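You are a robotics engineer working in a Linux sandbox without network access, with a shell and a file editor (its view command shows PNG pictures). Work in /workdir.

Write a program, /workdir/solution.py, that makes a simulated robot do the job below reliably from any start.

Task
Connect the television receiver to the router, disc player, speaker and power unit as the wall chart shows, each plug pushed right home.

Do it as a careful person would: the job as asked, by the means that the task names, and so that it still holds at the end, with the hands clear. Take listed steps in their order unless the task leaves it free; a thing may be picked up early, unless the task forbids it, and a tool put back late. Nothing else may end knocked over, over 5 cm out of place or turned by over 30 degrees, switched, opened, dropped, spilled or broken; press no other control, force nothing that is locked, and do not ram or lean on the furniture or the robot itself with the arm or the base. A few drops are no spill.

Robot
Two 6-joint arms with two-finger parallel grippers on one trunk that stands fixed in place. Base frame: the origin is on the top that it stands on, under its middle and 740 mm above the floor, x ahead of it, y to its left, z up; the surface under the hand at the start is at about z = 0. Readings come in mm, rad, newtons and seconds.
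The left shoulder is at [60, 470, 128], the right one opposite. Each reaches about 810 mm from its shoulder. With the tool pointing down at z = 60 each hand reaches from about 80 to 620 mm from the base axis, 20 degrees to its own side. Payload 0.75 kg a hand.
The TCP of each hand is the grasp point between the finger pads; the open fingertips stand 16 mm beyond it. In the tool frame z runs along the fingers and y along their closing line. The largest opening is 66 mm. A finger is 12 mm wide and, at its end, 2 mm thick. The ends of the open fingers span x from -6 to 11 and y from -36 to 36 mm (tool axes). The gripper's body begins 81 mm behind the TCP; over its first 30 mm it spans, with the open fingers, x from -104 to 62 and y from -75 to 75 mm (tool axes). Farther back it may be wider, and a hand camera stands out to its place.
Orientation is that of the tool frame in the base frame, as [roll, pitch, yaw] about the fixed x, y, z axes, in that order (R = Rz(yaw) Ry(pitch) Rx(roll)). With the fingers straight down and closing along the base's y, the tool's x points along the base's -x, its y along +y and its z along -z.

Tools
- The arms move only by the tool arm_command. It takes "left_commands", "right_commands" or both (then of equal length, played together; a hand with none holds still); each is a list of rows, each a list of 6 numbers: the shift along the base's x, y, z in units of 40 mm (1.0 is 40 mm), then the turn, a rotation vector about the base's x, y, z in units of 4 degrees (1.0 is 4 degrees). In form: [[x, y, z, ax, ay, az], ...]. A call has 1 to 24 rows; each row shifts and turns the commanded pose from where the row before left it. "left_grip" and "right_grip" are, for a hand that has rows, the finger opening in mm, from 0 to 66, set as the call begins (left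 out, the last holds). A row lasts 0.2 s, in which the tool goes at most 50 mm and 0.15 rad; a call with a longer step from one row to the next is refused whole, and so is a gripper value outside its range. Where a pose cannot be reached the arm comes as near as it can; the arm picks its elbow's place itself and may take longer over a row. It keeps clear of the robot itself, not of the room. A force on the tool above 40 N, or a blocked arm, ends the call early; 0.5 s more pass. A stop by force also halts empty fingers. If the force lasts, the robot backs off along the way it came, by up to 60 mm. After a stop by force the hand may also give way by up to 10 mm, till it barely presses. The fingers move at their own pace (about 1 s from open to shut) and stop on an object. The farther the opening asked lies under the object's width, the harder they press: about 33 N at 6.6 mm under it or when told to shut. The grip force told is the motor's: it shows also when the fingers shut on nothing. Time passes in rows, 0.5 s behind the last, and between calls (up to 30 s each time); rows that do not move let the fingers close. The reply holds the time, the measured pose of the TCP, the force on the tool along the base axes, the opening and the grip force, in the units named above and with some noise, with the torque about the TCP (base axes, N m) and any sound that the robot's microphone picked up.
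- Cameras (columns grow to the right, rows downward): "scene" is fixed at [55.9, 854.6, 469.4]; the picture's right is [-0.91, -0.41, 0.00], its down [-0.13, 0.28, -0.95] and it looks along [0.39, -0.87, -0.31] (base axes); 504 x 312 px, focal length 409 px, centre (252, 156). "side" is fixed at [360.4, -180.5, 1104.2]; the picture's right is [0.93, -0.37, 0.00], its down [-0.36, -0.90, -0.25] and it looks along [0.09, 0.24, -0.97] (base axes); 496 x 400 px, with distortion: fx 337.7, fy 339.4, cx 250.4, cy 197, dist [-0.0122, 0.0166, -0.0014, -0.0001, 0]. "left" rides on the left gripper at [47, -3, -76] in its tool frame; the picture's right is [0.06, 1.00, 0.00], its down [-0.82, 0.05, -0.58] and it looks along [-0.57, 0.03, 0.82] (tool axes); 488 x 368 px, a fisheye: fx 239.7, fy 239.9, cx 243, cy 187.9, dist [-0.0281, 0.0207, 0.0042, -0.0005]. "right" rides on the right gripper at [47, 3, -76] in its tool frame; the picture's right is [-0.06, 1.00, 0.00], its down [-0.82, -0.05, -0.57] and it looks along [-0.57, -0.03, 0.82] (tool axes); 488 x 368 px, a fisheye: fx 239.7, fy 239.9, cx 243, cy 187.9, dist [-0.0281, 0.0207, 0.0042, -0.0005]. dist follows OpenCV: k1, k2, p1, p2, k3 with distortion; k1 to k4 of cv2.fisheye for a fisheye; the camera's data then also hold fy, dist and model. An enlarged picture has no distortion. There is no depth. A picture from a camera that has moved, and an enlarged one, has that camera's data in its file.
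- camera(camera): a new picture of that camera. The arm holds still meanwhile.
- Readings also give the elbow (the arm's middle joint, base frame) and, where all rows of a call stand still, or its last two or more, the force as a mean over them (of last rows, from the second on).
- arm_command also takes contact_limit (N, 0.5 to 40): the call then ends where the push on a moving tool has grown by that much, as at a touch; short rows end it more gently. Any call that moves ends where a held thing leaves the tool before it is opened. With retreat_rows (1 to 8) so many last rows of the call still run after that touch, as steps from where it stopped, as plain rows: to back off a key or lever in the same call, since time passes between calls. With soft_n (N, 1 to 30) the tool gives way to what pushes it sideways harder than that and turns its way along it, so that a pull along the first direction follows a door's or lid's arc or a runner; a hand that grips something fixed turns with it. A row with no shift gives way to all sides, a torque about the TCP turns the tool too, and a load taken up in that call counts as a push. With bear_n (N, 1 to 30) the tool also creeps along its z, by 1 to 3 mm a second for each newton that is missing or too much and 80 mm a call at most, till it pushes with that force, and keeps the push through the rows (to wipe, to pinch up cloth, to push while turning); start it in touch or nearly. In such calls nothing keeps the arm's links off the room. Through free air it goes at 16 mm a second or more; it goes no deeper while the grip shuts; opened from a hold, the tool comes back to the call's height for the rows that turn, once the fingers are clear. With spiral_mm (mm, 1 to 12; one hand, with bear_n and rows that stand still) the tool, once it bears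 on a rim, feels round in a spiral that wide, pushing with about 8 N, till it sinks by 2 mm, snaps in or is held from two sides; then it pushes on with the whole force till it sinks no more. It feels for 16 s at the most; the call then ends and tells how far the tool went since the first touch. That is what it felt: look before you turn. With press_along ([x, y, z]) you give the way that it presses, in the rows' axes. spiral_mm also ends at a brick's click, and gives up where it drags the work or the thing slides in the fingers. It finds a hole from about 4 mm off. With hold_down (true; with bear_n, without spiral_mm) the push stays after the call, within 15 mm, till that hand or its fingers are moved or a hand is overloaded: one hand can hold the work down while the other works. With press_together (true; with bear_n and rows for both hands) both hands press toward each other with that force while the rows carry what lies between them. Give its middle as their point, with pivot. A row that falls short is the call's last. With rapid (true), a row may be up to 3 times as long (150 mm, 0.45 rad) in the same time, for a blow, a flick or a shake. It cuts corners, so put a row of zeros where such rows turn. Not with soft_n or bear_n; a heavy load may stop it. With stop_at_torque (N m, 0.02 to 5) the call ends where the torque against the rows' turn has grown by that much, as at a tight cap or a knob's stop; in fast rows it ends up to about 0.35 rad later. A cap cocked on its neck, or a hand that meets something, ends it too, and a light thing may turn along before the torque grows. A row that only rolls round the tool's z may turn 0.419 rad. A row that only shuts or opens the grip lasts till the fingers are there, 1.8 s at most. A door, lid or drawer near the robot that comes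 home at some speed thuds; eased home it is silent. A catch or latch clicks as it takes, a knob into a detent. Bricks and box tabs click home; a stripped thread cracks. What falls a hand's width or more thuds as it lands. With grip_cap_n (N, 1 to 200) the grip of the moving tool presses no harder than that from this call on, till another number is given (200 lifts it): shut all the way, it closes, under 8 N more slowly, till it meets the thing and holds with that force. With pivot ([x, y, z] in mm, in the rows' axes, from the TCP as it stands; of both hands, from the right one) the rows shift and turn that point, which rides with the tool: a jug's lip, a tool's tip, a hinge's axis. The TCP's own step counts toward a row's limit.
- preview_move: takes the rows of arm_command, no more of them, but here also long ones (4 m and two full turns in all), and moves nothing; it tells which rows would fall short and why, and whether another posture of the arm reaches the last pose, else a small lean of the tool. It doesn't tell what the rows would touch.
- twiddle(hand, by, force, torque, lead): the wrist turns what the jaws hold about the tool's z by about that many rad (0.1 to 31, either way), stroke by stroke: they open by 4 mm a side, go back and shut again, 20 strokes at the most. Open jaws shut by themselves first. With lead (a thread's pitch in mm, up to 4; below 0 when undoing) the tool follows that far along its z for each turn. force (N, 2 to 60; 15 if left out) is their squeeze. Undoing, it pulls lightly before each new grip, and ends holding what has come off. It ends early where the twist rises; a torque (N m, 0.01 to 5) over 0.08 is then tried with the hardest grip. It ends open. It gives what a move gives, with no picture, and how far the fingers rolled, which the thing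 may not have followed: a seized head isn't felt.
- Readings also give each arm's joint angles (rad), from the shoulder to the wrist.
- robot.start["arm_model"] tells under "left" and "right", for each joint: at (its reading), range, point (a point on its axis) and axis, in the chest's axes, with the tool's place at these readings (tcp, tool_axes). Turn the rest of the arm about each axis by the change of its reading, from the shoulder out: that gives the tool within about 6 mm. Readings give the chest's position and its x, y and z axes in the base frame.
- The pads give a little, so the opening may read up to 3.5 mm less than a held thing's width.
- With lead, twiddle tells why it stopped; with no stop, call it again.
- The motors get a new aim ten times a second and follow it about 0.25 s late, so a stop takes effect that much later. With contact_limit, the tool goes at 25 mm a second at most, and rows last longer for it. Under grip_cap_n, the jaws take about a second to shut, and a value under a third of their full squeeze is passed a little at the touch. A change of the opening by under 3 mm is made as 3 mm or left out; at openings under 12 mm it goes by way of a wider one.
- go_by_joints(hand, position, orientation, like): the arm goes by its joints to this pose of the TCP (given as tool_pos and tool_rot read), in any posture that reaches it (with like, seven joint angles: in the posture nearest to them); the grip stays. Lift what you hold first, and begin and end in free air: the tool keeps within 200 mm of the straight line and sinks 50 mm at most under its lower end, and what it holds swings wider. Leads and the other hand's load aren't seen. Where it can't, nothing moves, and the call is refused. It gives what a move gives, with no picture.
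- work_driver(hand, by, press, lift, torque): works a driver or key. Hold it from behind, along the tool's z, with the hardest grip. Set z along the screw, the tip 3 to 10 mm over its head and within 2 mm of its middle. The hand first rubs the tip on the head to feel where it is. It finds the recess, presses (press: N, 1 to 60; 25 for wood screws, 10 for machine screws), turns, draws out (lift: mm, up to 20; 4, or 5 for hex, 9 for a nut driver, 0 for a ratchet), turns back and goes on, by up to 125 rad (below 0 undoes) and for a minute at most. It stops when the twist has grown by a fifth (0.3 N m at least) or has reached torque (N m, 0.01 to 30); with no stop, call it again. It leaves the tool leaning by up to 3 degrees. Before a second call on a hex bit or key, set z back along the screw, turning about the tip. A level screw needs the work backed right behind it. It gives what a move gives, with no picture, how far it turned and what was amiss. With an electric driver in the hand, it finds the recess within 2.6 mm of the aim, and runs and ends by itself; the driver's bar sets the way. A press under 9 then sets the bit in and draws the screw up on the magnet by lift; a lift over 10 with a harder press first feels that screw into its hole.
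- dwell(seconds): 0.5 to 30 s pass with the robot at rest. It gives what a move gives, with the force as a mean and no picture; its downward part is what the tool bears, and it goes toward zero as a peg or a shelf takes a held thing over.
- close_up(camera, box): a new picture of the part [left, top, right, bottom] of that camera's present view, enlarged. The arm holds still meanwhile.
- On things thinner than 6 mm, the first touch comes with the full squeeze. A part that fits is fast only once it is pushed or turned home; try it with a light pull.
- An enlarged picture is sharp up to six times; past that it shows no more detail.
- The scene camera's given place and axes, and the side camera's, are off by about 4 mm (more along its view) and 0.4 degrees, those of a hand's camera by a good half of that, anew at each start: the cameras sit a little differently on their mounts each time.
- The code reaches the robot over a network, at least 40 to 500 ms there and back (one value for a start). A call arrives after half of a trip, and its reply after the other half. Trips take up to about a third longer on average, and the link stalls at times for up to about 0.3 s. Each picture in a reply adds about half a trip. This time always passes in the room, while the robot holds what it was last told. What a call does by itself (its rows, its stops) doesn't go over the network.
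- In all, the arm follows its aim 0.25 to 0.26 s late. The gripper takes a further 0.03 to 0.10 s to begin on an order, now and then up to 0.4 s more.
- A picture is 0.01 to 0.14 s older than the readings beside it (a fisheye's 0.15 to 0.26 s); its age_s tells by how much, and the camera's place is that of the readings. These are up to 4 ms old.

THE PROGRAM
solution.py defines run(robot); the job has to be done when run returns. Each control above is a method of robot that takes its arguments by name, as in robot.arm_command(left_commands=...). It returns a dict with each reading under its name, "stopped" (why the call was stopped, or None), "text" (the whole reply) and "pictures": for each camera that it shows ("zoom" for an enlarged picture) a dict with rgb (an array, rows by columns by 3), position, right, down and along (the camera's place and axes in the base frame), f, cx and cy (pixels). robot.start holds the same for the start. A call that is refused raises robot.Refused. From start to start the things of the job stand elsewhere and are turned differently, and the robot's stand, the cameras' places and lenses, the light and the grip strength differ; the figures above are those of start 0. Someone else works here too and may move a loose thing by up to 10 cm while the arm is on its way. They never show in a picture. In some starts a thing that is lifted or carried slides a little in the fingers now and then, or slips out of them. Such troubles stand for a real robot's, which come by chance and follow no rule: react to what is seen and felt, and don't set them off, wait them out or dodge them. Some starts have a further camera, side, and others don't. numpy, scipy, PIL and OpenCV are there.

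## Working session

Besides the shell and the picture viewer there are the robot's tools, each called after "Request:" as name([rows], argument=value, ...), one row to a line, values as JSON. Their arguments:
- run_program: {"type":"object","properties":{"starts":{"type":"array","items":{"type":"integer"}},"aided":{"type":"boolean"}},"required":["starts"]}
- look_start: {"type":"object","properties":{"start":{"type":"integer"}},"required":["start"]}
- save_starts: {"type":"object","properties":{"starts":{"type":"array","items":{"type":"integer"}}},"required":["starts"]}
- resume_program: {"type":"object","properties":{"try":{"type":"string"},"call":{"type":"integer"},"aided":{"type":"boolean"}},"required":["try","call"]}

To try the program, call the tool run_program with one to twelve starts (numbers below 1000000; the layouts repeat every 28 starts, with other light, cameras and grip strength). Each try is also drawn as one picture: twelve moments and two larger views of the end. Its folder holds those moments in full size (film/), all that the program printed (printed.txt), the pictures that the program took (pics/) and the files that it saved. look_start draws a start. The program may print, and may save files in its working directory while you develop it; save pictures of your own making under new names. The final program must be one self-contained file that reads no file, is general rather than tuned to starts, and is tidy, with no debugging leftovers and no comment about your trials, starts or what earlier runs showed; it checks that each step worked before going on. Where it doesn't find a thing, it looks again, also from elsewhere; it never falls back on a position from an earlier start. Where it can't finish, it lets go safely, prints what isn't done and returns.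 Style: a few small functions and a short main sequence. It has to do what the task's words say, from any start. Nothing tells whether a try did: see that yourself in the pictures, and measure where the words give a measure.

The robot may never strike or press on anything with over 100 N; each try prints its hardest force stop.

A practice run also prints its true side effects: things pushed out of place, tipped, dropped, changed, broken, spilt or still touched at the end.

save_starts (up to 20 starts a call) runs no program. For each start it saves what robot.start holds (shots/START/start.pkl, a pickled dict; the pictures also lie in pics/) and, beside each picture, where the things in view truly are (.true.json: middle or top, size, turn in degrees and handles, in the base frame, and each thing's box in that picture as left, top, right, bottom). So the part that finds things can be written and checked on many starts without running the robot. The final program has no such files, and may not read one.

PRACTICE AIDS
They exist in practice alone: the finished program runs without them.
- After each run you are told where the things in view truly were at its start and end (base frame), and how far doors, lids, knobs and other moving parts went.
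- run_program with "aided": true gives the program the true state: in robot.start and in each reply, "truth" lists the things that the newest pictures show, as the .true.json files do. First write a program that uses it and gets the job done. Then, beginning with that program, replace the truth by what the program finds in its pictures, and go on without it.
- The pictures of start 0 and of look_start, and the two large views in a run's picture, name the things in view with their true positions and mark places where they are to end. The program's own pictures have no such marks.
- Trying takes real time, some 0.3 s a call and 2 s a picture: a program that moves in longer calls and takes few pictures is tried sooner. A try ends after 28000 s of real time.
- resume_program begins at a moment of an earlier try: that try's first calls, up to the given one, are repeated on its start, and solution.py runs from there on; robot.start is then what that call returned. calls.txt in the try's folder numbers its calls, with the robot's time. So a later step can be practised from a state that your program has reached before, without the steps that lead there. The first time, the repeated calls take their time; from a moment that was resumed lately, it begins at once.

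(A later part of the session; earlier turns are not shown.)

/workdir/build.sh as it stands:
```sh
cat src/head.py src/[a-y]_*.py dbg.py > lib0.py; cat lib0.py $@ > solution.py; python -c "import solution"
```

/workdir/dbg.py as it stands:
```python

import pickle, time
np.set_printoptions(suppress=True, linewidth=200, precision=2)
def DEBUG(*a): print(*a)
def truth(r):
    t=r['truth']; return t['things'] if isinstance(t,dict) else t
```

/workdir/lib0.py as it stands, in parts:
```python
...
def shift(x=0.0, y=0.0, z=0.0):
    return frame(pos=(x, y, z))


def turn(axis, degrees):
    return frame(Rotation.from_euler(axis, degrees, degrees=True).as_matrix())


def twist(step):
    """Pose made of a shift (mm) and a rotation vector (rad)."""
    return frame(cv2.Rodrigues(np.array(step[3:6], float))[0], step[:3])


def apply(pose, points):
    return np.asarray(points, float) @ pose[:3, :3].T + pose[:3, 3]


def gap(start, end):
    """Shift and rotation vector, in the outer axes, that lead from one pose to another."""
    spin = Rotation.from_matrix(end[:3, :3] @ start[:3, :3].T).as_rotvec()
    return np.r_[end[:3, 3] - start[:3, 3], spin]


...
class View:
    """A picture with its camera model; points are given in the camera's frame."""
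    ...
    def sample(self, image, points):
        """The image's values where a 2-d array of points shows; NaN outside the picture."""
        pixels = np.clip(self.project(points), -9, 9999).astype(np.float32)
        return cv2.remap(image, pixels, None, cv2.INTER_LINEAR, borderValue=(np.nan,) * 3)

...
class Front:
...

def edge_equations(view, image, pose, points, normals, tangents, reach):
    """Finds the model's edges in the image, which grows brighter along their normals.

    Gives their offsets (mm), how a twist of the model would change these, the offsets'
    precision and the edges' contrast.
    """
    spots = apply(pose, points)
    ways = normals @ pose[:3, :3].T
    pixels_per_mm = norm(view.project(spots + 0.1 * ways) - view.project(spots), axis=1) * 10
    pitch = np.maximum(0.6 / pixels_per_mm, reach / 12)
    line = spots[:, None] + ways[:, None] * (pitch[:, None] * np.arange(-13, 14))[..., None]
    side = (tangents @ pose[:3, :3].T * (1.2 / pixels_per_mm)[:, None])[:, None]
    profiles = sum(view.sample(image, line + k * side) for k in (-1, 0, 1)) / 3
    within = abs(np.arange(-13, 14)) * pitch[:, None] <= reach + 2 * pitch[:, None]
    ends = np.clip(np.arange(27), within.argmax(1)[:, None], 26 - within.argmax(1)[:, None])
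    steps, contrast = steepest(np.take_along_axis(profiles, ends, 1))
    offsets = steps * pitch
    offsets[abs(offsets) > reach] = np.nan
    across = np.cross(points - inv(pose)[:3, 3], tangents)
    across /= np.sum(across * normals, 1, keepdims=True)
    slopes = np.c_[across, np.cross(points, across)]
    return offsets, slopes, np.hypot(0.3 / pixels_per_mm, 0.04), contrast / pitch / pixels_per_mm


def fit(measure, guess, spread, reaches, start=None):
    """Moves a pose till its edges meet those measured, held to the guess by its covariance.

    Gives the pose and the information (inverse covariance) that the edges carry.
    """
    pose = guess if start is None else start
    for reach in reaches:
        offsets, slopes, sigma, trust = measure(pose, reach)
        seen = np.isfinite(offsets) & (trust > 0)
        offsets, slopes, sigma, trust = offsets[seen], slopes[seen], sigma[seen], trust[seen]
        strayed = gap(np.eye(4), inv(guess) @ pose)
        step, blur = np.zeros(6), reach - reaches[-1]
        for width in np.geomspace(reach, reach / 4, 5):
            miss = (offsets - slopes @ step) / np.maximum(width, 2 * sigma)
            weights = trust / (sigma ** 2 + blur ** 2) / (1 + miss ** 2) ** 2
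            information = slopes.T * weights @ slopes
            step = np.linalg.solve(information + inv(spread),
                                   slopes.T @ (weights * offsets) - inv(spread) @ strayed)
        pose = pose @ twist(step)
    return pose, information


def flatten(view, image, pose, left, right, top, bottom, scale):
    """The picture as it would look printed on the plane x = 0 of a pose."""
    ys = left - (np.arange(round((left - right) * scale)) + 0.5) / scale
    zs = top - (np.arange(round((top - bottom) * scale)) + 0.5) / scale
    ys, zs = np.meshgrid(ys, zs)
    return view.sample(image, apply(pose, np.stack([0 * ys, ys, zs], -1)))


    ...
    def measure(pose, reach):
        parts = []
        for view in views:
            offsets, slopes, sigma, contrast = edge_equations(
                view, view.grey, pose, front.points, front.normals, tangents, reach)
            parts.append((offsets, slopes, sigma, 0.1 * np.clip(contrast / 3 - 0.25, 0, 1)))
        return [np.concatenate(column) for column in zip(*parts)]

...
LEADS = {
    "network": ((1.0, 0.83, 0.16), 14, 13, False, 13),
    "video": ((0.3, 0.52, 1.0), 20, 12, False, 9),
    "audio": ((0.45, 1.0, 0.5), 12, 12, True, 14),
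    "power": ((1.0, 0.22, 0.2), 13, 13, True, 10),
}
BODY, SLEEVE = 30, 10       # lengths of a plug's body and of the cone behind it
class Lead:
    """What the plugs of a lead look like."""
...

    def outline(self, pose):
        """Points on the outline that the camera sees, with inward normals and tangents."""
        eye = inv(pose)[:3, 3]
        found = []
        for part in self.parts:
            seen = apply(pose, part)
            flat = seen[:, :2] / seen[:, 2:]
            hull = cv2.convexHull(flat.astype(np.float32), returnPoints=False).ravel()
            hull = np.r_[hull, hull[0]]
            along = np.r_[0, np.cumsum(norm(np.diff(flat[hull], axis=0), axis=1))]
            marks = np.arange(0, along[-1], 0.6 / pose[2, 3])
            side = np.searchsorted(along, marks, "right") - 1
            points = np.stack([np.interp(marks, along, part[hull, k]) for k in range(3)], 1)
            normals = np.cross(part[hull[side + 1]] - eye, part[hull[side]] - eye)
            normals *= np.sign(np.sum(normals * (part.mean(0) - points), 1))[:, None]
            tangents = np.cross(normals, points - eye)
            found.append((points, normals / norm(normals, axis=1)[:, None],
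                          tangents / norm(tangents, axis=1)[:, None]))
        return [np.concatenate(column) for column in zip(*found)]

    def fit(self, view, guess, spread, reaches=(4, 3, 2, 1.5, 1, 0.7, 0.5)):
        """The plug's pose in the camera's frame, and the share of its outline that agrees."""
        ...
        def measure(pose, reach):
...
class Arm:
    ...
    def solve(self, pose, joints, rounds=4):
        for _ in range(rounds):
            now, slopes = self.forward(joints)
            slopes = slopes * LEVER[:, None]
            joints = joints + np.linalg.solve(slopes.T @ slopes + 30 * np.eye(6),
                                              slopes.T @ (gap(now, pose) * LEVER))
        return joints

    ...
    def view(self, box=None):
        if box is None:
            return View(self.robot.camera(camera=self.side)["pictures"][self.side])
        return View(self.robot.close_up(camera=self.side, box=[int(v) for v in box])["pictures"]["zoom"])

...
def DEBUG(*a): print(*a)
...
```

View /workdir/v/a.png

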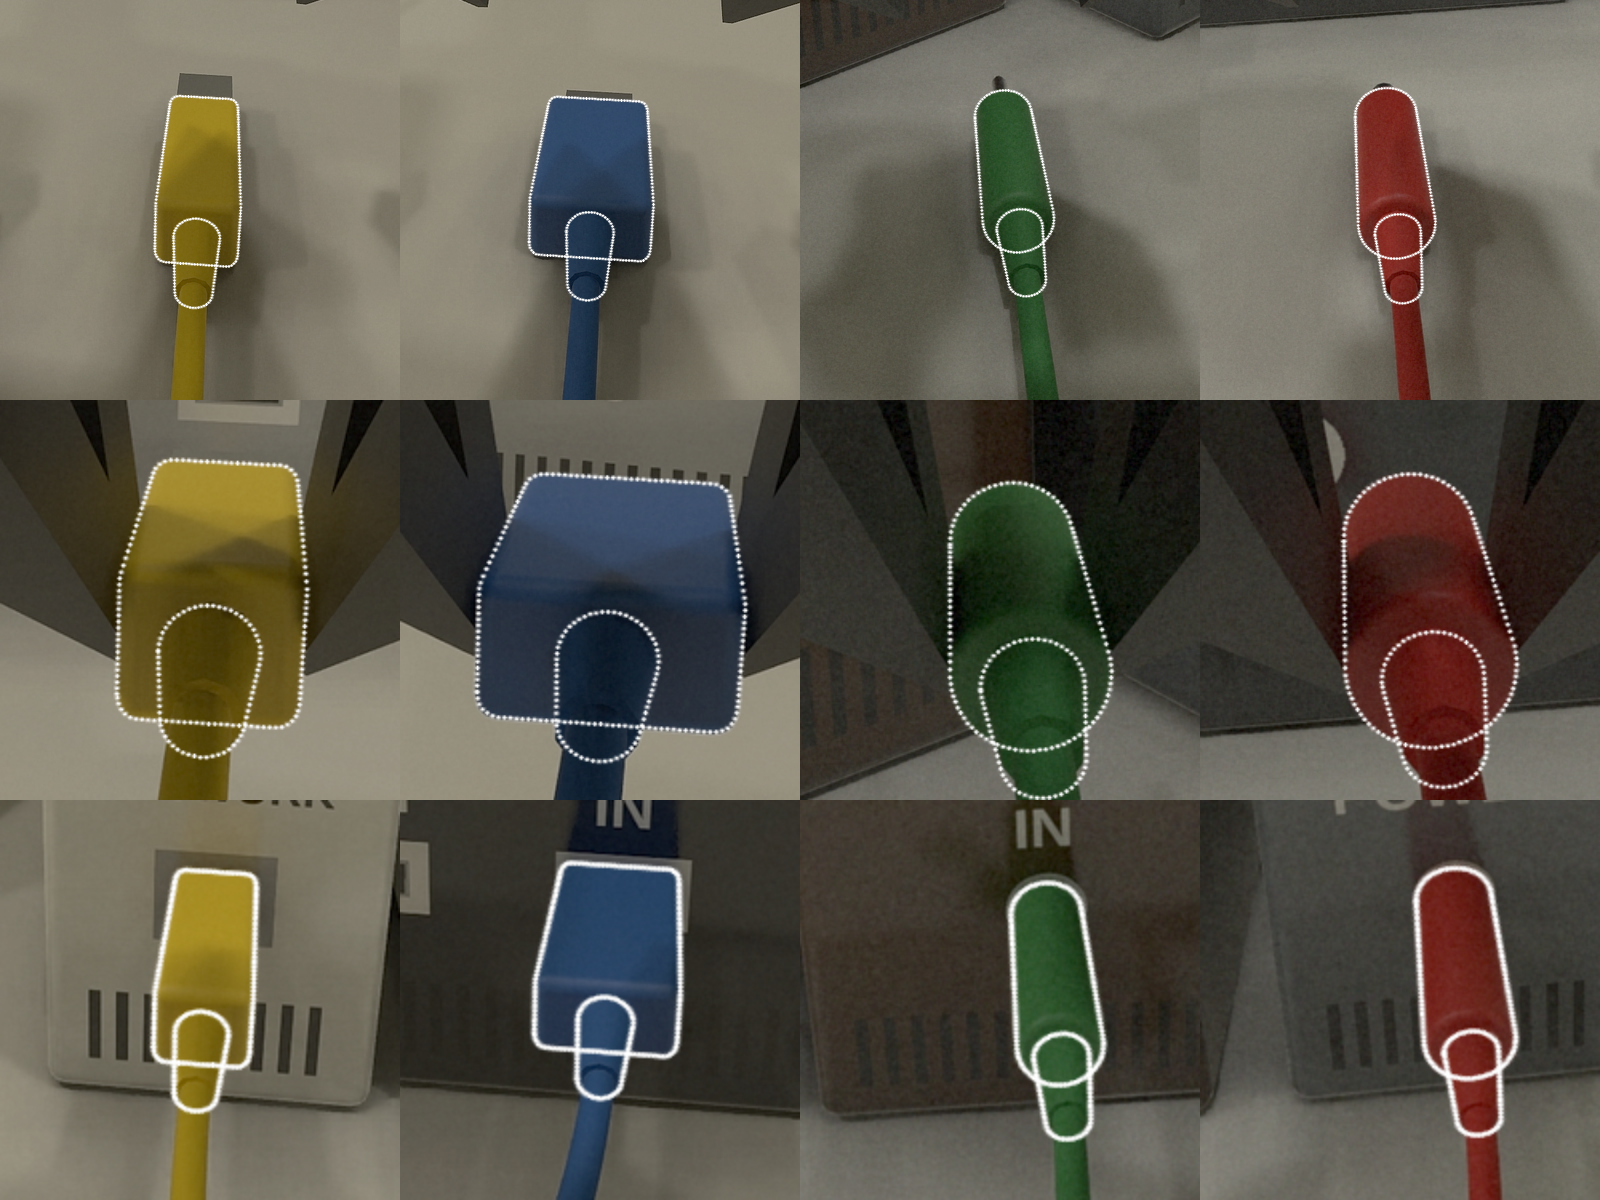

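```bash
cd /workdir; python - <<'E'
s=open('src/c_fit.py').read()
a=s.index('def fit('); b=s.index('def flatten')
s=s[:a]+'''def fit(measure, guess, spread, reaches, start=None):
    """Moves a pose till its edges meet those measured, held to the guess by its covariance.

    Gives the pose and the information (inverse covariance) that the edges carry.
    """
    pose = guess if start is None else start
    for reach in reaches:
        offsets, slopes, sigma, trust = measure(pose, reach)
        seen = np.isfinite(offsets) & (trust > 0)
        offsets, slopes, sigma, trust = offsets[seen], slopes[seen], sigma[seen], trust[seen]
        strayed = gap(np.eye(4), inv(guess) @ pose)
        step, bleed, blur = np.zeros(6), 0, reach - reaches[-1]
        for width in np.geomspace(reach, reach / 4, 5):
            miss = (offsets - bleed - slopes @ step) / np.maximum(width, 2 * sigma)
            weights = trust / (sigma ** 2 + blur ** 2) / (1 + miss ** 2) ** 2
            common = weights / (weights.sum() + BLEED ** -2)
            weighted = slopes.T * weights - np.outer(weights @ slopes, common)
            information = weighted @ slopes
            step = np.linalg.solve(information + inv(spread),
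                                   weighted @ offsets - inv(spread) @ strayed)
            bleed = common @ (offsets - slopes @ step)
        pose = pose @ twist(step)
    return pose, information


'''+s[b:]
s=s.replace("def edge_equations","BLEED = 0.12        # how far (mm) blur may move all of a picture's edges to their dark side\n\n\ndef edge_equations",1)
open('src/c_fit.py','w').write(s)
s=open('src/d_plugs.py').read()
s=s.replace('''    def outline(self''','''    def mask(self, view):
        """Which pixels have the lead's colour."""
        rgb = view.rgb / view.white.astype(np.float32)
        chroma = rgb - rgb.mean(2, keepdims=True)
        hue = self.colour - self.colour.mean()
        along = chroma @ hue / norm(hue)
        vivid = along / (rgb.mean(2) + 5) > 0.42 * norm(hue) / self.colour.mean()
        return (vivid & (along > 0.92 * norm(chroma, axis=2))).astype(np.float32)

    def _stencil(self, yaw):
        """Weights for a map of the table: for where a plug shows, against where it doesn't."""
        across, along = np.meshgrid(np.arange(-40, 41), np.arange(-40, 41))
        x, y, _ = apply(turn("z", -yaw), np.stack([along, across, 0 * along], -1)).transpose(2, 0, 1)
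        x, y, half = x - BODY / 2, abs(y), self.width / 2
        body = (abs(x + BODY / 2) < BODY / 2 - 1) & (y < half - 1)
        cable = (abs(x + BODY + 11) < 10) & (y < 2)
        flanks = (abs(x + BODY / 2) < BODY / 2 + 12) & (abs(y - half - 7) < 2)
        ahead = (abs(x - 9) < 4) & (y < half)
        neck = (abs(x + BODY + 14) < 7) & (abs(y - 8) < 2)
        return sum(weight * zone / zone.sum() for zone, weight in (
            (body, 0.8), (cable, 0.2), (flanks, -0.8), (ahead, -0.4), (neck, -0.4))).astype(np.float32)

    def spot(self, view, camera, area):
        """Rough poses of things like this lead's plugs in an area (x, y from and to) of the table."""
        xs, ys = np.meshgrid(np.arange(*area[:2]), np.arange(*area[2:]), indexing="ij")
        table = np.stack([xs, ys, 0 * xs + self.height / 2], -1)
        flat = np.nan_to_num(view.sample(self.mask(view), apply(inv(camera), table)))
        yaws = np.arange(-180, 180, 10)
        scores = np.array([cv2.filter2D(flat, -1, self._stencil(yaw)) for yaw in yaws])
        best, poses = scores.max(0), []
        while best.max() > 0.45 and len(poses) < 4:
            cell = np.unravel_index(best.argmax(), best.shape)
            yaw = yaws[scores[:, cell[0], cell[1]].argmax()]
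            poses.append(shift(*table[cell]) @ turn("z", yaw) @ shift(BODY / 2))
            DEBUG("spot", self.name, round(float(best.max()), 2), table[cell], yaw)
            best[norm(table - table[cell], axis=2) < 22] = 0
        return poses

    def outline(self''')
open('src/d_plugs.py','w').write(s)
E
sh build.sh tcommon.py; cat > tspot.py <<'E'
import lib0,json
from lib0 import *
got=[]
lib0.DEBUG=lambda *a: got.append(a)
leads=[Lead(n) for n in LEADS]; sc=[];t0=time.time()
for s in range(28):
    st=pickle.load(open(f'shots/{s}/start.pkl','rb'))
    for h in('left','right'):
        v=View(st['pictures'][h]); T=json.load(open(f'shots/{s}/pics/000_{h}.true.json'))['things']
        for L in leads:
            got.clear(); L.spot(v,v.pose,(130,500,-520,480))
            P=[t for t in T if t['name']==L.name+' plug']; used=set()
            for g in got:
                d=[norm(g[3][:2]-t['centre'][:2]) for t in P]
                if d and min(d)<50:
                    k=int(np.argmin(d)); used.add(k); dy=(g[4]-P[k]['yaw']-90+180)%360-180; sc.append((g[2],dy))
                    if abs(dy)>20: print('YAW',s,h,g[1:],P[k]['yaw']+90)
                else: print('FALSE',s,h,g[1:])
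            for k,t in enumerate(P):
                if k not in used and abs(t['centre'][1]-v.pose[1,3])<220: print('MISS',s,h,L.name,t['centre'],v.pose[:3,3],t.get('box'))
sc=np.array(sc); print(len(sc),np.percentile(sc[:,0],[1,10,50,90]),sc[:,1].std(),time.time()-t0)
E
python tspot.py | cut -c1-150
```

```text
FALSE 0 left ('network', 0.57, array([295. , 479. ,   6.5]), np.int64(-90))
YAW 0 left ('network', 0.55, array([418. , 158. ,   6.5]), np.int64(170)) -12.0
YAW 0 left ('power', 0.75, array([ 434. , -162. ,    6.5]), np.int64(170)) -2.0
MISS 0 left power [438.0, -68.0, 7.0] [272.9 145.2 325.3] None
YAW 0 right ('audio', 0.53, array([ 352., -135.,    6.]), np.int64(-180)) 6.0
YAW 0 right ('audio', 0.51, array([ 363., -237.,    6.]), np.int64(-180)) 7.0
YAW 0 right ('power', 0.56, array([410. , -71. ,   6.5]), np.int64(-180)) -2.0
YAW 0 right ('power', 0.5, array([ 402. , -174. ,    6.5]), np.int64(-180)) -2.0
YAW 1 left ('network', 0.48, array([340. ,  79. ,   6.5]), np.int64(160)) -2.0
FALSE 1 left ('network', 0.47, array([252. ,  83. ,   6.5]), np.int64(-180))
FALSE 1 left ('audio', 0.96, array([ 426., -236.,    6.]), np.int64(-40))
YAW 1 left ('audio', 0.63, array([ 409., -222.,    6.]), np.int64(140)) -34.0
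YAW 1 left ('power', 0.55, array([404. ,   6. ,   6.5]), np.int64(-180)) -2.0
YAW 1 left ('power', 0.5, array([ 397. , -103. ,    6.5]), np.int64(160)) -2.0
YAW 1 right ('audio', 0.55, array([ 371., -252.,    6.]), np.int64(150)) -34.0
YAW 1 right ('audio', 0.54, array([ 426., -166.,    6.]), np.int64(150)) -34.0
YAW 1 right ('power', 0.55, array([409. , -64. ,   6.5]), np.int64(-180)) -2.0
YAW 2 left ('network', 0.47, array([344. , 132. ,   6.5]), np.int64(-160)) 17.0
YAW 2 left ('audio', 0.59, array([ 350., -198.,    6.]), np.int64(160)) -17.0
YAW 2 left ('audio', 0.56, array([ 322., -294.,    6.]), np.int64(160)) -17.0
YAW 2 left ('power', 0.51, array([316. , -47. ,   6.5]), np.int64(-170)) 7.0
YAW 2 left ('power', 0.47, array([ 324. , -146. ,    6.5]), np.int64(-170)) 9.0
YAW 2 right ('audio', 0.59, array([ 353., -213.,    6.]), np.int64(160)) -17.0
YAW 2 right ('audio', 0.56, array([ 320., -312.,    6.]), np.int64(160)) -17.0
YAW 2 right ('power', 0.55, array([ 330. , -156. ,    6.5]), np.int64(-180)) 9.0
YAW 2 right ('power', 0.52, array([325. , -59. ,   6.5]), np.int64(-170)) 7.0
FALSE 3 left ('audio', 0.89, array([ 276., -196.,    6.]), np.int64(20))
FALSE 3 left ('audio', 0.56, array([230., -94.,   6.]), np.int64(-160))
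FALSE 3 left ('audio', 0.49, array([ 255., -203.,    6.]), np.int64(-160))
FALSE 3 left ('power', 0.6, array([384. , -46. ,   6.5]), np.int64(160))
FALSE 3 left ('power', 0.51, array([ 351. , -153. ,    6.5]), np.int64(160))
YAW 3 right ('network', 0.48, array([366. ,  62. ,   6.5]), np.int64(-140)) 25.0
YAW 3 right ('audio', 0.51, array([ 305., -167.,    6.]), np.int64(-160)) 16.0
YAW 3 right ('audio', 0.48, array([273., -68.,   6.]), np.int64(-160)) 16.0
YAW 3 right ('power', 0.6, array([ 398. , -119. ,    6.5]), np.int64(160)) -16.0
YAW 3 right ('power', 0.59, array([425. , -21. ,   6.5]), np.int64(170)) -16.0
FALSE 4 left ('network', 0.81, array([389. , 443. ,   6.5]), np.int64(0))
FALSE 4 left ('network', 0.73, array([357. , 443. ,   6.5]), np.int64(-180))
YAW 4 left ('audio', 0.5, array([ 402., -300.,    6.]), np.int64(160)) -14.0
YAW 4 left ('audio', 0.48, array([ 374., -402.,    6.]), np.int64(160)) -14.0
YAW 4 left ('power', 0.54, array([ 366. , -179. ,    6.5]), np.int64(170)) -3.0
MISS 4 left power [396.0, -69.0, 7.0] [231.3  76.4 349.4] [137, 133, 145, 142]
FALSE 4 right ('network', 0.46, array([ 235. , -104. ,    6.5]), np.int64(160))
YAW 4 right ('audio', 0.52, array([ 415., -298.,    6.]), np.int64(160)) -14.0
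YAW 4 right ('audio', 0.5, array([ 384., -402.,    6.]), np.int64(170)) -14.0
YAW 4 right ('power', 0.55, array([ 379. , -184. ,    6.5]), np.int64(-180)) -3.0
YAW 4 right ('power', 0.5, array([387. , -84. ,   6.5]), np.int64(-180)) -3.0
YAW 5 left ('audio', 0.47, array([ 317., -146.,    6.]), np.int64(-170)) 12.0
YAW 5 left ('power', 0.62, array([ 417. , -157. ,    6.5]), np.int64(-150)) 23.0
FALSE 5 right ('video', 0.87, array([382., 339.,   6.]), np.int64(30))
YAW 5 right ('audio', 0.59, array([ 364., -263.,    6.]), np.int64(-170)) 11.0
YAW 5 right ('audio', 0.52, array([ 342., -162.,    6.]), np.int64(-160)) 12.0
YAW 5 right ('power', 0.55, array([ 431. , -169. ,    6.5]), np.int64(-160)) 23.0
YAW 5 right ('power', 0.55, array([386. , -74. ,   6.5]), np.int64(-160)) 23.0
YAW 6 left ('network', 0.47, array([292. ,  16. ,   6.5]), np.int64(140)) -28.0
YAW 6 left ('audio', 0.46, array([ 350., -252.,    6.]), np.int64(-170)) 9.0
YAW 6 left ('power', 0.55, array([392. ,  15. ,   6.5]), np.int64(-180)) -2.0
YAW 6 left ('power', 0.54, array([389. , -90. ,   6.5]), np.int64(-180)) -2.0
YAW 6 right ('network', 0.51, array([275. ,  40. ,   6.5]), np.int64(140)) -28.0
YAW 6 right ('audio', 0.48, array([ 343., -334.,    6.]), np.int64(-170)) 9.0
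YAW 6 right ('audio', 0.48, array([ 329., -234.,    6.]), np.int64(-170)) 9.0
YAW 6 right ('power', 0.59, array([371. , -71. ,   6.5]), np.int64(-180)) -2.0
YAW 7 left ('network', 0.49, array([401. ,  75. ,   6.5]), np.int64(-180)) 1.0
MISS 7 left network [449.0, -28.0, 7.0] [262.7 168.5 325.9] None
YAW 7 left ('audio', 0.56, array([375., -67.,   6.]), np.int64(-180)) -4.0
YAW 7 left ('audio', 0.53, array([ 372., -174.,    6.]), np.int64(-180)) -4.0
YAW 7 left ('power', 0.52, array([338. , -29. ,   6.5]), np.int64(-180)) -5.0
YAW 7 left ('power', 0.46, array([ 311. , -131. ,    6.5]), np.int64(160)) -14.0
YAW 7 right ('network', 0.55, array([440. , -17. ,   6.5]), np.int64(-170)) 1.0
FALSE 7 right ('network', 0.47, array([374. ,   4. ,   6.5]), np.int64(0))
YAW 7 right ('audio', 0.62, array([407., -54.,   6.]), np.int64(-180)) -4.0
YAW 7 right ('audio', 0.61, array([ 405., -159.,    6.]), np.int64(-180)) -4.0
YAW 7 right ('power', 0.57, array([367. , -15. ,   6.5]), np.int64(-180)) -5.0
YAW 7 right ('power', 0.54, array([ 340. , -117. ,    6.5]), np.int64(170)) -14.0
MISS 8 left network [398.0, 49.0, 7.0] [251.1 188.2 370. ] None
MISS 8 left video [417.0, 365.0, 6.0] [251.1 188.2 370. ] None
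YAW 8 left ('power', 0.46, array([ 423. , -199. ,    6.5]), np.int64(170)) -6.0
YAW 8 right ('network', 0.5, array([422. , -49. ,   6.5]), np.int64(-150)) 26.0
YAW 8 right ('network', 0.5, array([366. ,  39. ,   6.5]), np.int64(-150)) 27.0
YAW 8 right ('audio', 0.53, array([ 276., -136.,    6.]), np.int64(-160)) 11.0
YAW 8 right ('audio', 0.52, array([ 305., -238.,    6.]), np.int64(-160)) 11.0
YAW 8 right ('power', 0.58, array([ 406. , -194. ,    6.5]), np.int64(-180)) -6.0
YAW 8 right ('power', 0.54, array([407. , -89. ,   6.5]), np.int64(-180)) -8.0
FALSE 9 left ('network', 0.5, array([332. , 443. ,   6.5]), np.int64(150))
YAW 9 left ('network', 0.49, array([347. ,  79. ,   6.5]), np.int64(160)) -17.0
MISS 9 left video [430.0, 379.0, 6.0] [260.1 173.  325.6] [351, 144, 359, 153]
YAW 9 left ('audio', 0.54, array([297., -88.,   6.]), np.int64(-160)) 17.0
YAW 9 left ('audio', 0.48, array([ 327., -192.,    6.]), np.int64(-160)) 17.0
YAW 9 left ('power', 0.48, array([333. , -18. ,   6.5]), np.int64(-150)) 27.0
YAW 9 right ('audio', 0.56, array([304., -80.,   6.]), np.int64(-160)) 17.0
YAW 9 right ('audio', 0.53, array([ 330., -181.,    6.]), np.int64(-160)) 17.0
YAW 9 right ('power', 0.54, array([342. ,  -9. ,   6.5]), np.int64(-160)) 27.0
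YAW 9 right ('power', 0.53, array([ 387. , -108. ,    6.5]), np.int64(-150)) 27.0
YAW 10 left ('network', 0.52, array([421. , 105. ,   6.5]), np.int64(-170)) 9.0
YAW 10 left ('network', 0.48, array([406. , 210. ,   6.5]), np.int64(-170)) 8.0
YAW 10 left ('audio', 0.54, array([340., -26.,   6.]), np.int64(160)) -16.0
YAW 10 left ('audio', 0.48, array([ 315., -118.,    6.]), np.int64(160)) -15.0
YAW 10 left ('power', 0.53, array([356. ,  24. ,   6.5]), np.int64(-180)) 2.0
YAW 10 left ('power', 0.48, array([349. , 120. ,   6.5]), np.int64(-170)) 10.0
YAW 10 right ('audio', 0.52, array([331., -35.,   6.]), np.int64(170)) -16.0
YAW 10 right ('audio', 0.5, array([ 307., -129.,    6.]), np.int64(160)) -15.0
YAW 10 right ('power', 0.51, array([344. , 114. ,   6.5]), np.int64(-170)) 10.0
YAW 10 right ('power', 0.47, array([349. ,  19. ,   6.5]), np.int64(-180)) 2.0
YAW 11 left ('network', 0.54, array([309. ,  62. ,   6.5]), np.int64(150)) -21.0
YAW 11 left ('audio', 0.65, array([ 445., -277.,    6.]), np.int64(-160)) 21.0
MISS 11 left power [424.0, 76.0, 7.0] [255.3 180.1 360.5] None
MISS 11 left power [440.0, -27.0, 7.0] [255.3 180.1 360.5] [106, 139, 115, 151]
YAW 11 right ('network', 0.51, array([309. ,  89. ,   6.5]), np.int64(150)) -21.0
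YAW 11 right ('audio', 0.73, array([ 449., -231.,    6.]), np.int64(-150)) 21.0
YAW 11 right ('audio', 0.5, array([ 388., -144.,    6.]), np.int64(-160)) 21.0
YAW 11 right ('power', 0.6, array([416. , -16. ,   6.5]), np.int64(-170)) 9.0
MISS 11 right power [424.0, 76.0, 7.0] [229.8 -77.5 351. ] None
YAW 12 left ('network', 0.52, array([419. , 113. ,   6.5]), np.int64(150)) -32.0
YAW 12 left ('network', 0.5, array([365. ,  29. ,   6.5]), np.int64(140)) -32.0
YAW 12 left ('audio', 0.45, array([ 397., -278.,    6.]), np.int64(-180)) 4.0
YAW 12 left ('power', 0.54, array([ 359. , -132. ,    6.5]), np.int64(160)) -25.0
YAW 12 left ('power', 0.47, array([399. , -30. ,   6.5]), np.int64(150)) -25.0
YAW 12 right ('network', 0.72, array([380. ,  14. ,   6.5]), np.int64(0)) -32.0
MISS 12 right network [445.0, 108.0, 7.0] [223.  -97.8 356.6] None
MISS 12 right audio [424.0, -268.0, 6.0] [223.  -97.8 356.6] None
YAW 12 right ('power', 0.53, array([ 372. , -129. ,    6.5]), np.int64(160)) -25.0
YAW 12 right ('power', 0.49, array([401. , -30. ,   6.5]), np.int64(160)) -25.0
FALSE 13 left ('network', 0.79, array([350. , 479. ,   6.5]), np.int64(-170))
YAW 13 left ('network', 0.47, array([314. , -99. ,   6.5]), np.int64(-180)) -14.0
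FALSE 13 left ('audio', 0.47, array([ 339., -300.,    6.]), np.int64(-160))
YAW 13 left ('power', 0.55, array([336. , -44. ,   6.5]), np.int64(160)) -18.0
YAW 13 left ('power', 0.49, array([ 303. , -148. ,    6.5]), np.int64(160)) -17.0
YAW 13 right ('network', 0.48, array([322. , -92. ,   6.5]), np.int64(-180)) -14.0
YAW 13 right ('audio', 0.59, array([ 402., -375.,    6.]), np.int64(-160)) 19.0
YAW 13 right ('audio', 0.54, array([ 357., -280.,    6.]), np.int64(-160)) 19.0
YAW 13 right ('power', 0.56, array([343. , -37. ,   6.5]), np.int64(160)) -18.0
YAW 13 right ('power', 0.53, array([ 313. , -136. ,    6.5]), np.int64(160)) -17.0
FALSE 14 left ('network', 0.63, array([306. , 476. ,   6.5]), np.int64(-100))
YAW 14 left ('network', 0.49, array([377. ,  55. ,   6.5]), np.int64(-180)) 16.0
YAW 14 left ('audio', 0.55, array([ 360., -168.,    6.]), np.int64(150)) -23.0
YAW 14 left ('audio', 0.52, array([ 318., -258.,    6.]), np.int64(150)) -23.0
YAW 14 left ('power', 0.6, array([373. ,   3. ,   6.5]), np.int64(160)) -14.0
YAW 14 left ('power', 0.5, array([346. , -96. ,   6.5]), np.int64(160)) -14.0
YAW 14 right ('network', 0.5, array([367. , 156. ,   6.5]), np.int64(-150)) 18.0
FALSE 14 right ('network', 0.5, array([282. ,  31. ,   6.5]), np.int64(0))
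YAW 14 right ('audio', 0.53, array([ 297., -259.,    6.]), np.int64(150)) -23.0
YAW 14 right ('audio', 0.52, array([ 346., -169.,    6.]), np.int64(150)) -23.0
YAW 14 right ('power', 0.52, array([337. , -95. ,   6.5]), np.int64(160)) -14.0
YAW 14 right ('power', 0.48, array([369. ,   6. ,   6.5]), np.int64(160)) -14.0
YAW 15 left ('network', 0.54, array([308. ,  72. ,   6.5]), np.int64(160)) -21.0
YAW 15 left ('network', 0.52, array([347. , 169. ,   6.5]), np.int64(160)) -21.0
YAW 15 left ('audio', 0.52, array([ 339., -200.,    6.]), np.int64(140)) -32.0
YAW 15 left ('audio', 0.5, array([ 283., -296.,    6.]), np.int64(140)) -33.0
YAW 15 left ('power', 0.51, array([335. , -97. ,   6.5]), np.int64(-170)) 9.0
YAW 15 left ('power', 0.46, array([333. ,   8. ,   6.5]), np.int64(-170)) 17.0
YAW 15 right ('audio', 0.6, array([ 306., -275.,    6.]), np.int64(150)) -33.0
YAW 15 right ('audio', 0.59, array([ 355., -182.,    6.]), np.int64(150)) -32.0
YAW 15 right ('power', 0.54, array([345. ,  12. ,   6.5]), np.int64(-160)) 17.0
YAW 15 right ('power', 0.5, array([348. , -84. ,   6.5]), np.int64(-170)) 9.0
FALSE 16 left ('network', 0.63, array([217. , 477. ,   6.5]), np.int64(-90))
FALSE 16 left ('network', 0.53, array([265. , 479. ,   6.5]), np.int64(-90))
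FALSE 16 right ('video', 0.9, array([305., 294.,   6.]), np.int64(20))
YAW 16 right ('audio', 0.59, array([ 339., -271.,    6.]), np.int64(-180)) -1.0
YAW 16 right ('audio', 0.57, array([ 343., -162.,    6.]), np.int64(-180)) -1.0
YAW 16 right ('power', 0.5, array([314. ,   1. ,   6.5]), np.int64(-180)) 8.0
YAW 16 right ('power', 0.49, array([ 326. , -100. ,    6.5]), np.int64(-180)) 8.0
YAW 17 left ('audio', 0.5, array([ 346., -199.,    6.]), np.int64(-180)) 4.0
YAW 17 left ('power', 0.56, array([289. , -25. ,   6.5]), np.int64(-180)) 1.0
YAW 17 left ('power', 0.47, array([ 291. , -131. ,    6.5]), np.int64(-180)) 1.0
YAW 17 right ('network', 0.47, array([289. ,  12. ,   6.5]), np.int64(170)) 5.0
YAW 17 right ('audio', 0.59, array([ 350., -191.,    6.]), np.int64(-180)) 4.0
YAW 17 right ('audio', 0.58, array([ 356., -293.,    6.]), np.int64(-180)) 4.0
YAW 17 right ('power', 0.53, array([296. , -22. ,   6.5]), np.int64(-180)) 1.0
YAW 17 right ('power', 0.51, array([ 297. , -125. ,    6.5]), np.int64(-180)) 1.0
YAW 18 left ('network', 0.45, array([308. ,  77. ,   6.5]), np.int64(-180)) -14.0
YAW 18 left ('audio', 0.46, array([ 347., -182.,    6.]), np.int64(-180)) -5.0
FALSE 18 right ('network', 0.53, array([384. , 464. ,   6.5]), np.int64(-180))
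FALSE 18 right ('network', 0.52, array([445. , 464. ,   6.5]), np.int64(0))
YAW 18 right ('video', 0.53, array([436., 310.,   6.]), np.int64(90)) -9.0
YAW 18 right ('video', 0.53, array([458., 418.,   6.]), np.int64(90)) -9.0
YAW 18 right ('audio', 0.6, array([ 317., -260.,    6.]), np.int64(170)) -10.0
YAW 18 right ('audio', 0.51, array([ 341., -167.,    6.]), np.int64(-180)) -5.0
YAW 18 right ('power', 0.51, array([ 414. , -183. ,    6.5]), np.int64(-150)) 31.0
YAW 18 right ('power', 0.5, array([359. , -93. ,   6.5]), np.int64(-150)) 33.0
YAW 19 left ('network', 0.47, array([366. , 177. ,   6.5]), np.int64(-160)) 29.0
FALSE 19 left ('video', 0.94, array([439., 426.,   6.]), np.int64(20))
MISS 19 left video [426.0, 294.0, 6.0] [275.5 142.1 325.4] None
YAW 19 left ('audio', 0.54, array([314., -20.,   6.]), np.int64(-180)) 10.0
FALSE 19 left ('audio', 0.46, array([ 323., -113.,    6.]), np.int64(-180))
YAW 19 left ('power', 0.61, array([424. , -30. ,   6.5]), np.int64(-180)) 2.0
FALSE 19 left ('power', 0.49, array([ 406. , -121. ,    6.5]), np.int64(170))
YAW 19 right ('network', 0.45, array([387. ,  38. ,   6.5]), np.int64(-160)) 30.0
FALSE 19 right ('video', 0.81, array([374., 335.,   6.]), np.int64(30))
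YAW 19 right ('audio', 0.57, array([316., -79.,   6.]), np.int64(-170)) 10.0
YAW 19 right ('audio', 0.57, array([ 340., -183.,    6.]), np.int64(-170)) 10.0
YAW 19 right ('power', 0.61, array([ 430. , -182. ,    6.5]), np.int64(-180)) 2.0
YAW 19 right ('power', 0.59, array([418. , -76. ,   6.5]), np.int64(-180)) 2.0
YAW 20 left ('network', 0.62, array([387. , 185. ,   6.5]), np.int64(-180)) 1.0
MISS 20 left network [432.0, 84.0, 7.0] [250.4 189.7 355.8] [166, 127, 176, 157]
YAW 20 left ('power', 0.52, array([ 368. , -104. ,    6.5]), np.int64(160)) -20.0
MISS 20 left power [451.0, -14.0, 7.0] [250.4 189.7 355.8] [117, 139, 125, 147]
YAW 20 right ('audio', 0.55, array([ 351., -157.,    6.]), np.int64(170)) -8.0
YAW 20 right ('audio', 0.5, array([ 333., -255.,    6.]), np.int64(170)) -8.0
YAW 20 right ('power', 0.58, array([430. ,  12. ,   6.5]), np.int64(160)) -20.0
YAW 20 right ('power', 0.56, array([391. , -88. ,   6.5]), np.int64(160)) -20.0
FALSE 21 left ('network', 0.54, array([324. , 478. ,   6.5]), np.int64(-90))
FALSE 21 left ('network', 0.53, array([277. , 479. ,   6.5]), np.int64(-90))
YAW 21 left ('power', 0.53, array([368. ,  27. ,   6.5]), np.int64(-170)) 13.0
YAW 21 left ('power', 0.48, array([393. , -72. ,   6.5]), np.int64(-170)) 13.0
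YAW 21 right ('audio', 0.53, array([ 383., -144.,    6.]), np.int64(-150)) 26.0
MISS 21 right audio [434.0, -237.0, 6.0] [299.  -72.2 324. ] [142, 141, 152, 151]
YAW 21 right ('power', 0.56, array([388. ,  32. ,   6.5]), np.int64(-170)) 13.0
YAW 21 right ('power', 0.56, array([412. , -70. ,   6.5]), np.int64(-170)) 13.0
YAW 22 left ('network', 0.53, array([378. , 156. ,   6.5]), np.int64(-180)) 9.0
YAW 22 left ('network', 0.49, array([389. ,  54. ,   6.5]), np.int64(170)) 9.0
FALSE 22 left ('audio', 0.86, array([ 285., -297.,    6.]), np.int64(-20))
FALSE 22 left ('audio', 0.55, array([ 264., -289.,    6.]), np.int64(160))
FALSE 22 left ('audio', 0.52, array([ 296., -183.,    6.]), np.int64(160))
YAW 22 left ('power', 0.55, array([362. , -10. ,   6.5]), np.int64(170)) -9.0
FALSE 22 left ('power', 0.5, array([ 337. , -116. ,    6.5]), np.int64(170))
YAW 22 right ('audio', 0.59, array([ 332., -165.,    6.]), np.int64(170)) -13.0
YAW 22 right ('audio', 0.53, array([ 313., -269.,    6.]), np.int64(170)) -13.0
YAW 22 right ('power', 0.57, array([369. , -96. ,   6.5]), np.int64(170)) -9.0
FALSE 23 left ('network', 0.6, array([328. , 479. ,   6.5]), np.int64(-180))
YAW 23 left ('network', 0.48, array([348. , -10. ,   6.5]), np.int64(-180)) 17.0
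YAW 23 left ('audio', 0.5, array([ 367., -232.,    6.]), np.int64(-180)) 0.0
YAW 23 left ('audio', 0.46, array([ 364., -338.,    6.]), np.int64(170)) 1.0
YAW 23 left ('power', 0.56, array([ 375. , -167. ,    6.5]), np.int64(-180)) 2.0
YAW 23 right ('network', 0.5, array([347. ,  -2. ,   6.5]), np.int64(-180)) 17.0
YAW 23 right ('audio', 0.54, array([ 358., -217.,    6.]), np.int64(-180)) 0.0
YAW 23 right ('audio', 0.53, array([ 353., -319.,    6.]), np.int64(-180)) 1.0
YAW 23 right ('power', 0.57, array([ 367. , -258. ,    6.5]), np.int64(-180)) 2.0
YAW 23 right ('power', 0.56, array([ 368. , -155. ,    6.5]), np.int64(-180)) 2.0
FALSE 24 left ('network', 0.53, array([332. , 479. ,   6.5]), np.int64(-180))
YAW 24 left ('network', 0.48, array([382. , 101. ,   6.5]), np.int64(-170)) 8.0
YAW 24 left ('audio', 0.45, array([ 277., -122.,    6.]), np.int64(-170)) 7.0
YAW 24 left ('power', 0.56, array([ 374. , -170. ,    6.5]), np.int64(150)) -30.0
FALSE 24 right ('network', 0.56, array([344. , 344. ,   6.5]), np.int64(80))
YAW 24 right ('audio', 0.5, array([ 278., -247.,    6.]), np.int64(-170)) 7.0
YAW 24 right ('audio', 0.46, array([ 265., -145.,    6.]), np.int64(-170)) 7.0
YAW 24 right ('power', 0.49, array([ 361. , -199. ,    6.5]), np.int64(150)) -30.0
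YAW 24 right ('power', 0.49, array([ 413. , -110. ,    6.5]), np.int64(150)) -30.0
FALSE 25 left ('network', 0.48, array([264. ,   0. ,   6.5]), np.int64(-30))
FALSE 25 left ('network', 0.47, array([358. ,  17. ,   6.5]), np.int64(-170))
YAW 25 left ('audio', 0.54, array([327., -58.,   6.]), np.int64(160)) -15.0
YAW 25 left ('audio', 0.48, array([ 285., -158.,    6.]), np.int64(160)) -19.0
YAW 25 left ('power', 0.6, array([431. , -32. ,   6.5]), np.int64(150)) -27.0
YAW 25 left ('power', 0.55, array([ 381. , -128. ,    6.5]), np.int64(150)) -29.0
YAW 25 right ('network', 0.53, array([377. ,  44. ,   6.5]), np.int64(-150)) 15.0
YAW 25 right ('network', 0.49, array([354. , 148. ,   6.5]), np.int64(-150)) 14.0
YAW 25 right ('audio', 0.56, array([308., -41.,   6.]), np.int64(170)) -15.0
YAW 25 right ('audio', 0.53, array([ 268., -135.,    6.]), np.int64(160)) -19.0
YAW 25 right ('power', 0.56, array([407. , -12. ,   6.5]), np.int64(160)) -27.0
YAW 25 right ('power', 0.55, array([ 362. , -102. ,    6.5]), np.int64(150)) -29.0
YAW 26 left ('network', 0.55, array([411. , 180. ,   6.5]), np.int64(-180)) -1.0
FALSE 26 left ('network', 0.47, array([428. , 464. ,   6.5]), np.int64(-90))
YAW 26 left ('audio', 0.49, array([ 375., -162.,    6.]), np.int64(-180)) 6.0
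YAW 26 left ('power', 0.5, array([ 385. , -129. ,    6.5]), np.int64(-180)) -1.0
YAW 26 right ('network', 0.47, array([389. , 188. ,   6.5]), np.int64(-170)) -1.0
YAW 26 right ('audio', 0.55, array([ 395., -266.,    6.]), np.int64(-170)) 6.0
YAW 26 right ('audio', 0.51, array([ 378., -166.,    6.]), np.int64(-170)) 6.0
YAW 26 right ('power', 0.54, array([ 386. , -129. ,    6.5]), np.int64(-180)) -1.0
YAW 26 right ('power', 0.52, array([382. , -25. ,   6.5]), np.int64(-180)) -1.0
FALSE 27 left ('network', 0.57, array([293. , 479. ,   6.5]), np.int64(-90))
FALSE 27 left ('network', 0.45, array([355. ,  52. ,   6.5]), np.int64(-170))
YAW 27 left ('power', 0.57, array([421. ,   8. ,   6.5]), np.int64(150)) -31.0
YAW 27 left ('power', 0.56, array([370. , -72. ,   6.5]), np.int64(140)) -34.0
YAW 27 right ('network', 0.47, array([383. , 132. ,   6.5]), np.int64(-150)) 16.0
YAW 27 right ('audio', 0.57, array([ 353., -199.,    6.]), np.int64(170)) -11.0
YAW 27 right ('audio', 0.56, array([ 333., -302.,    6.]), np.int64(170)) -11.0
YAW 27 right ('power', 0.49, array([ 346. , -109. ,    6.5]), np.int64(150)) -34.0
YAW 27 right ('power', 0.49, array([404. , -22. ,   6.5]), np.int64(140)) -31.0
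621 [0.46 0.5  0.85 0.96] 101.76799159793778 109.689444065094
```

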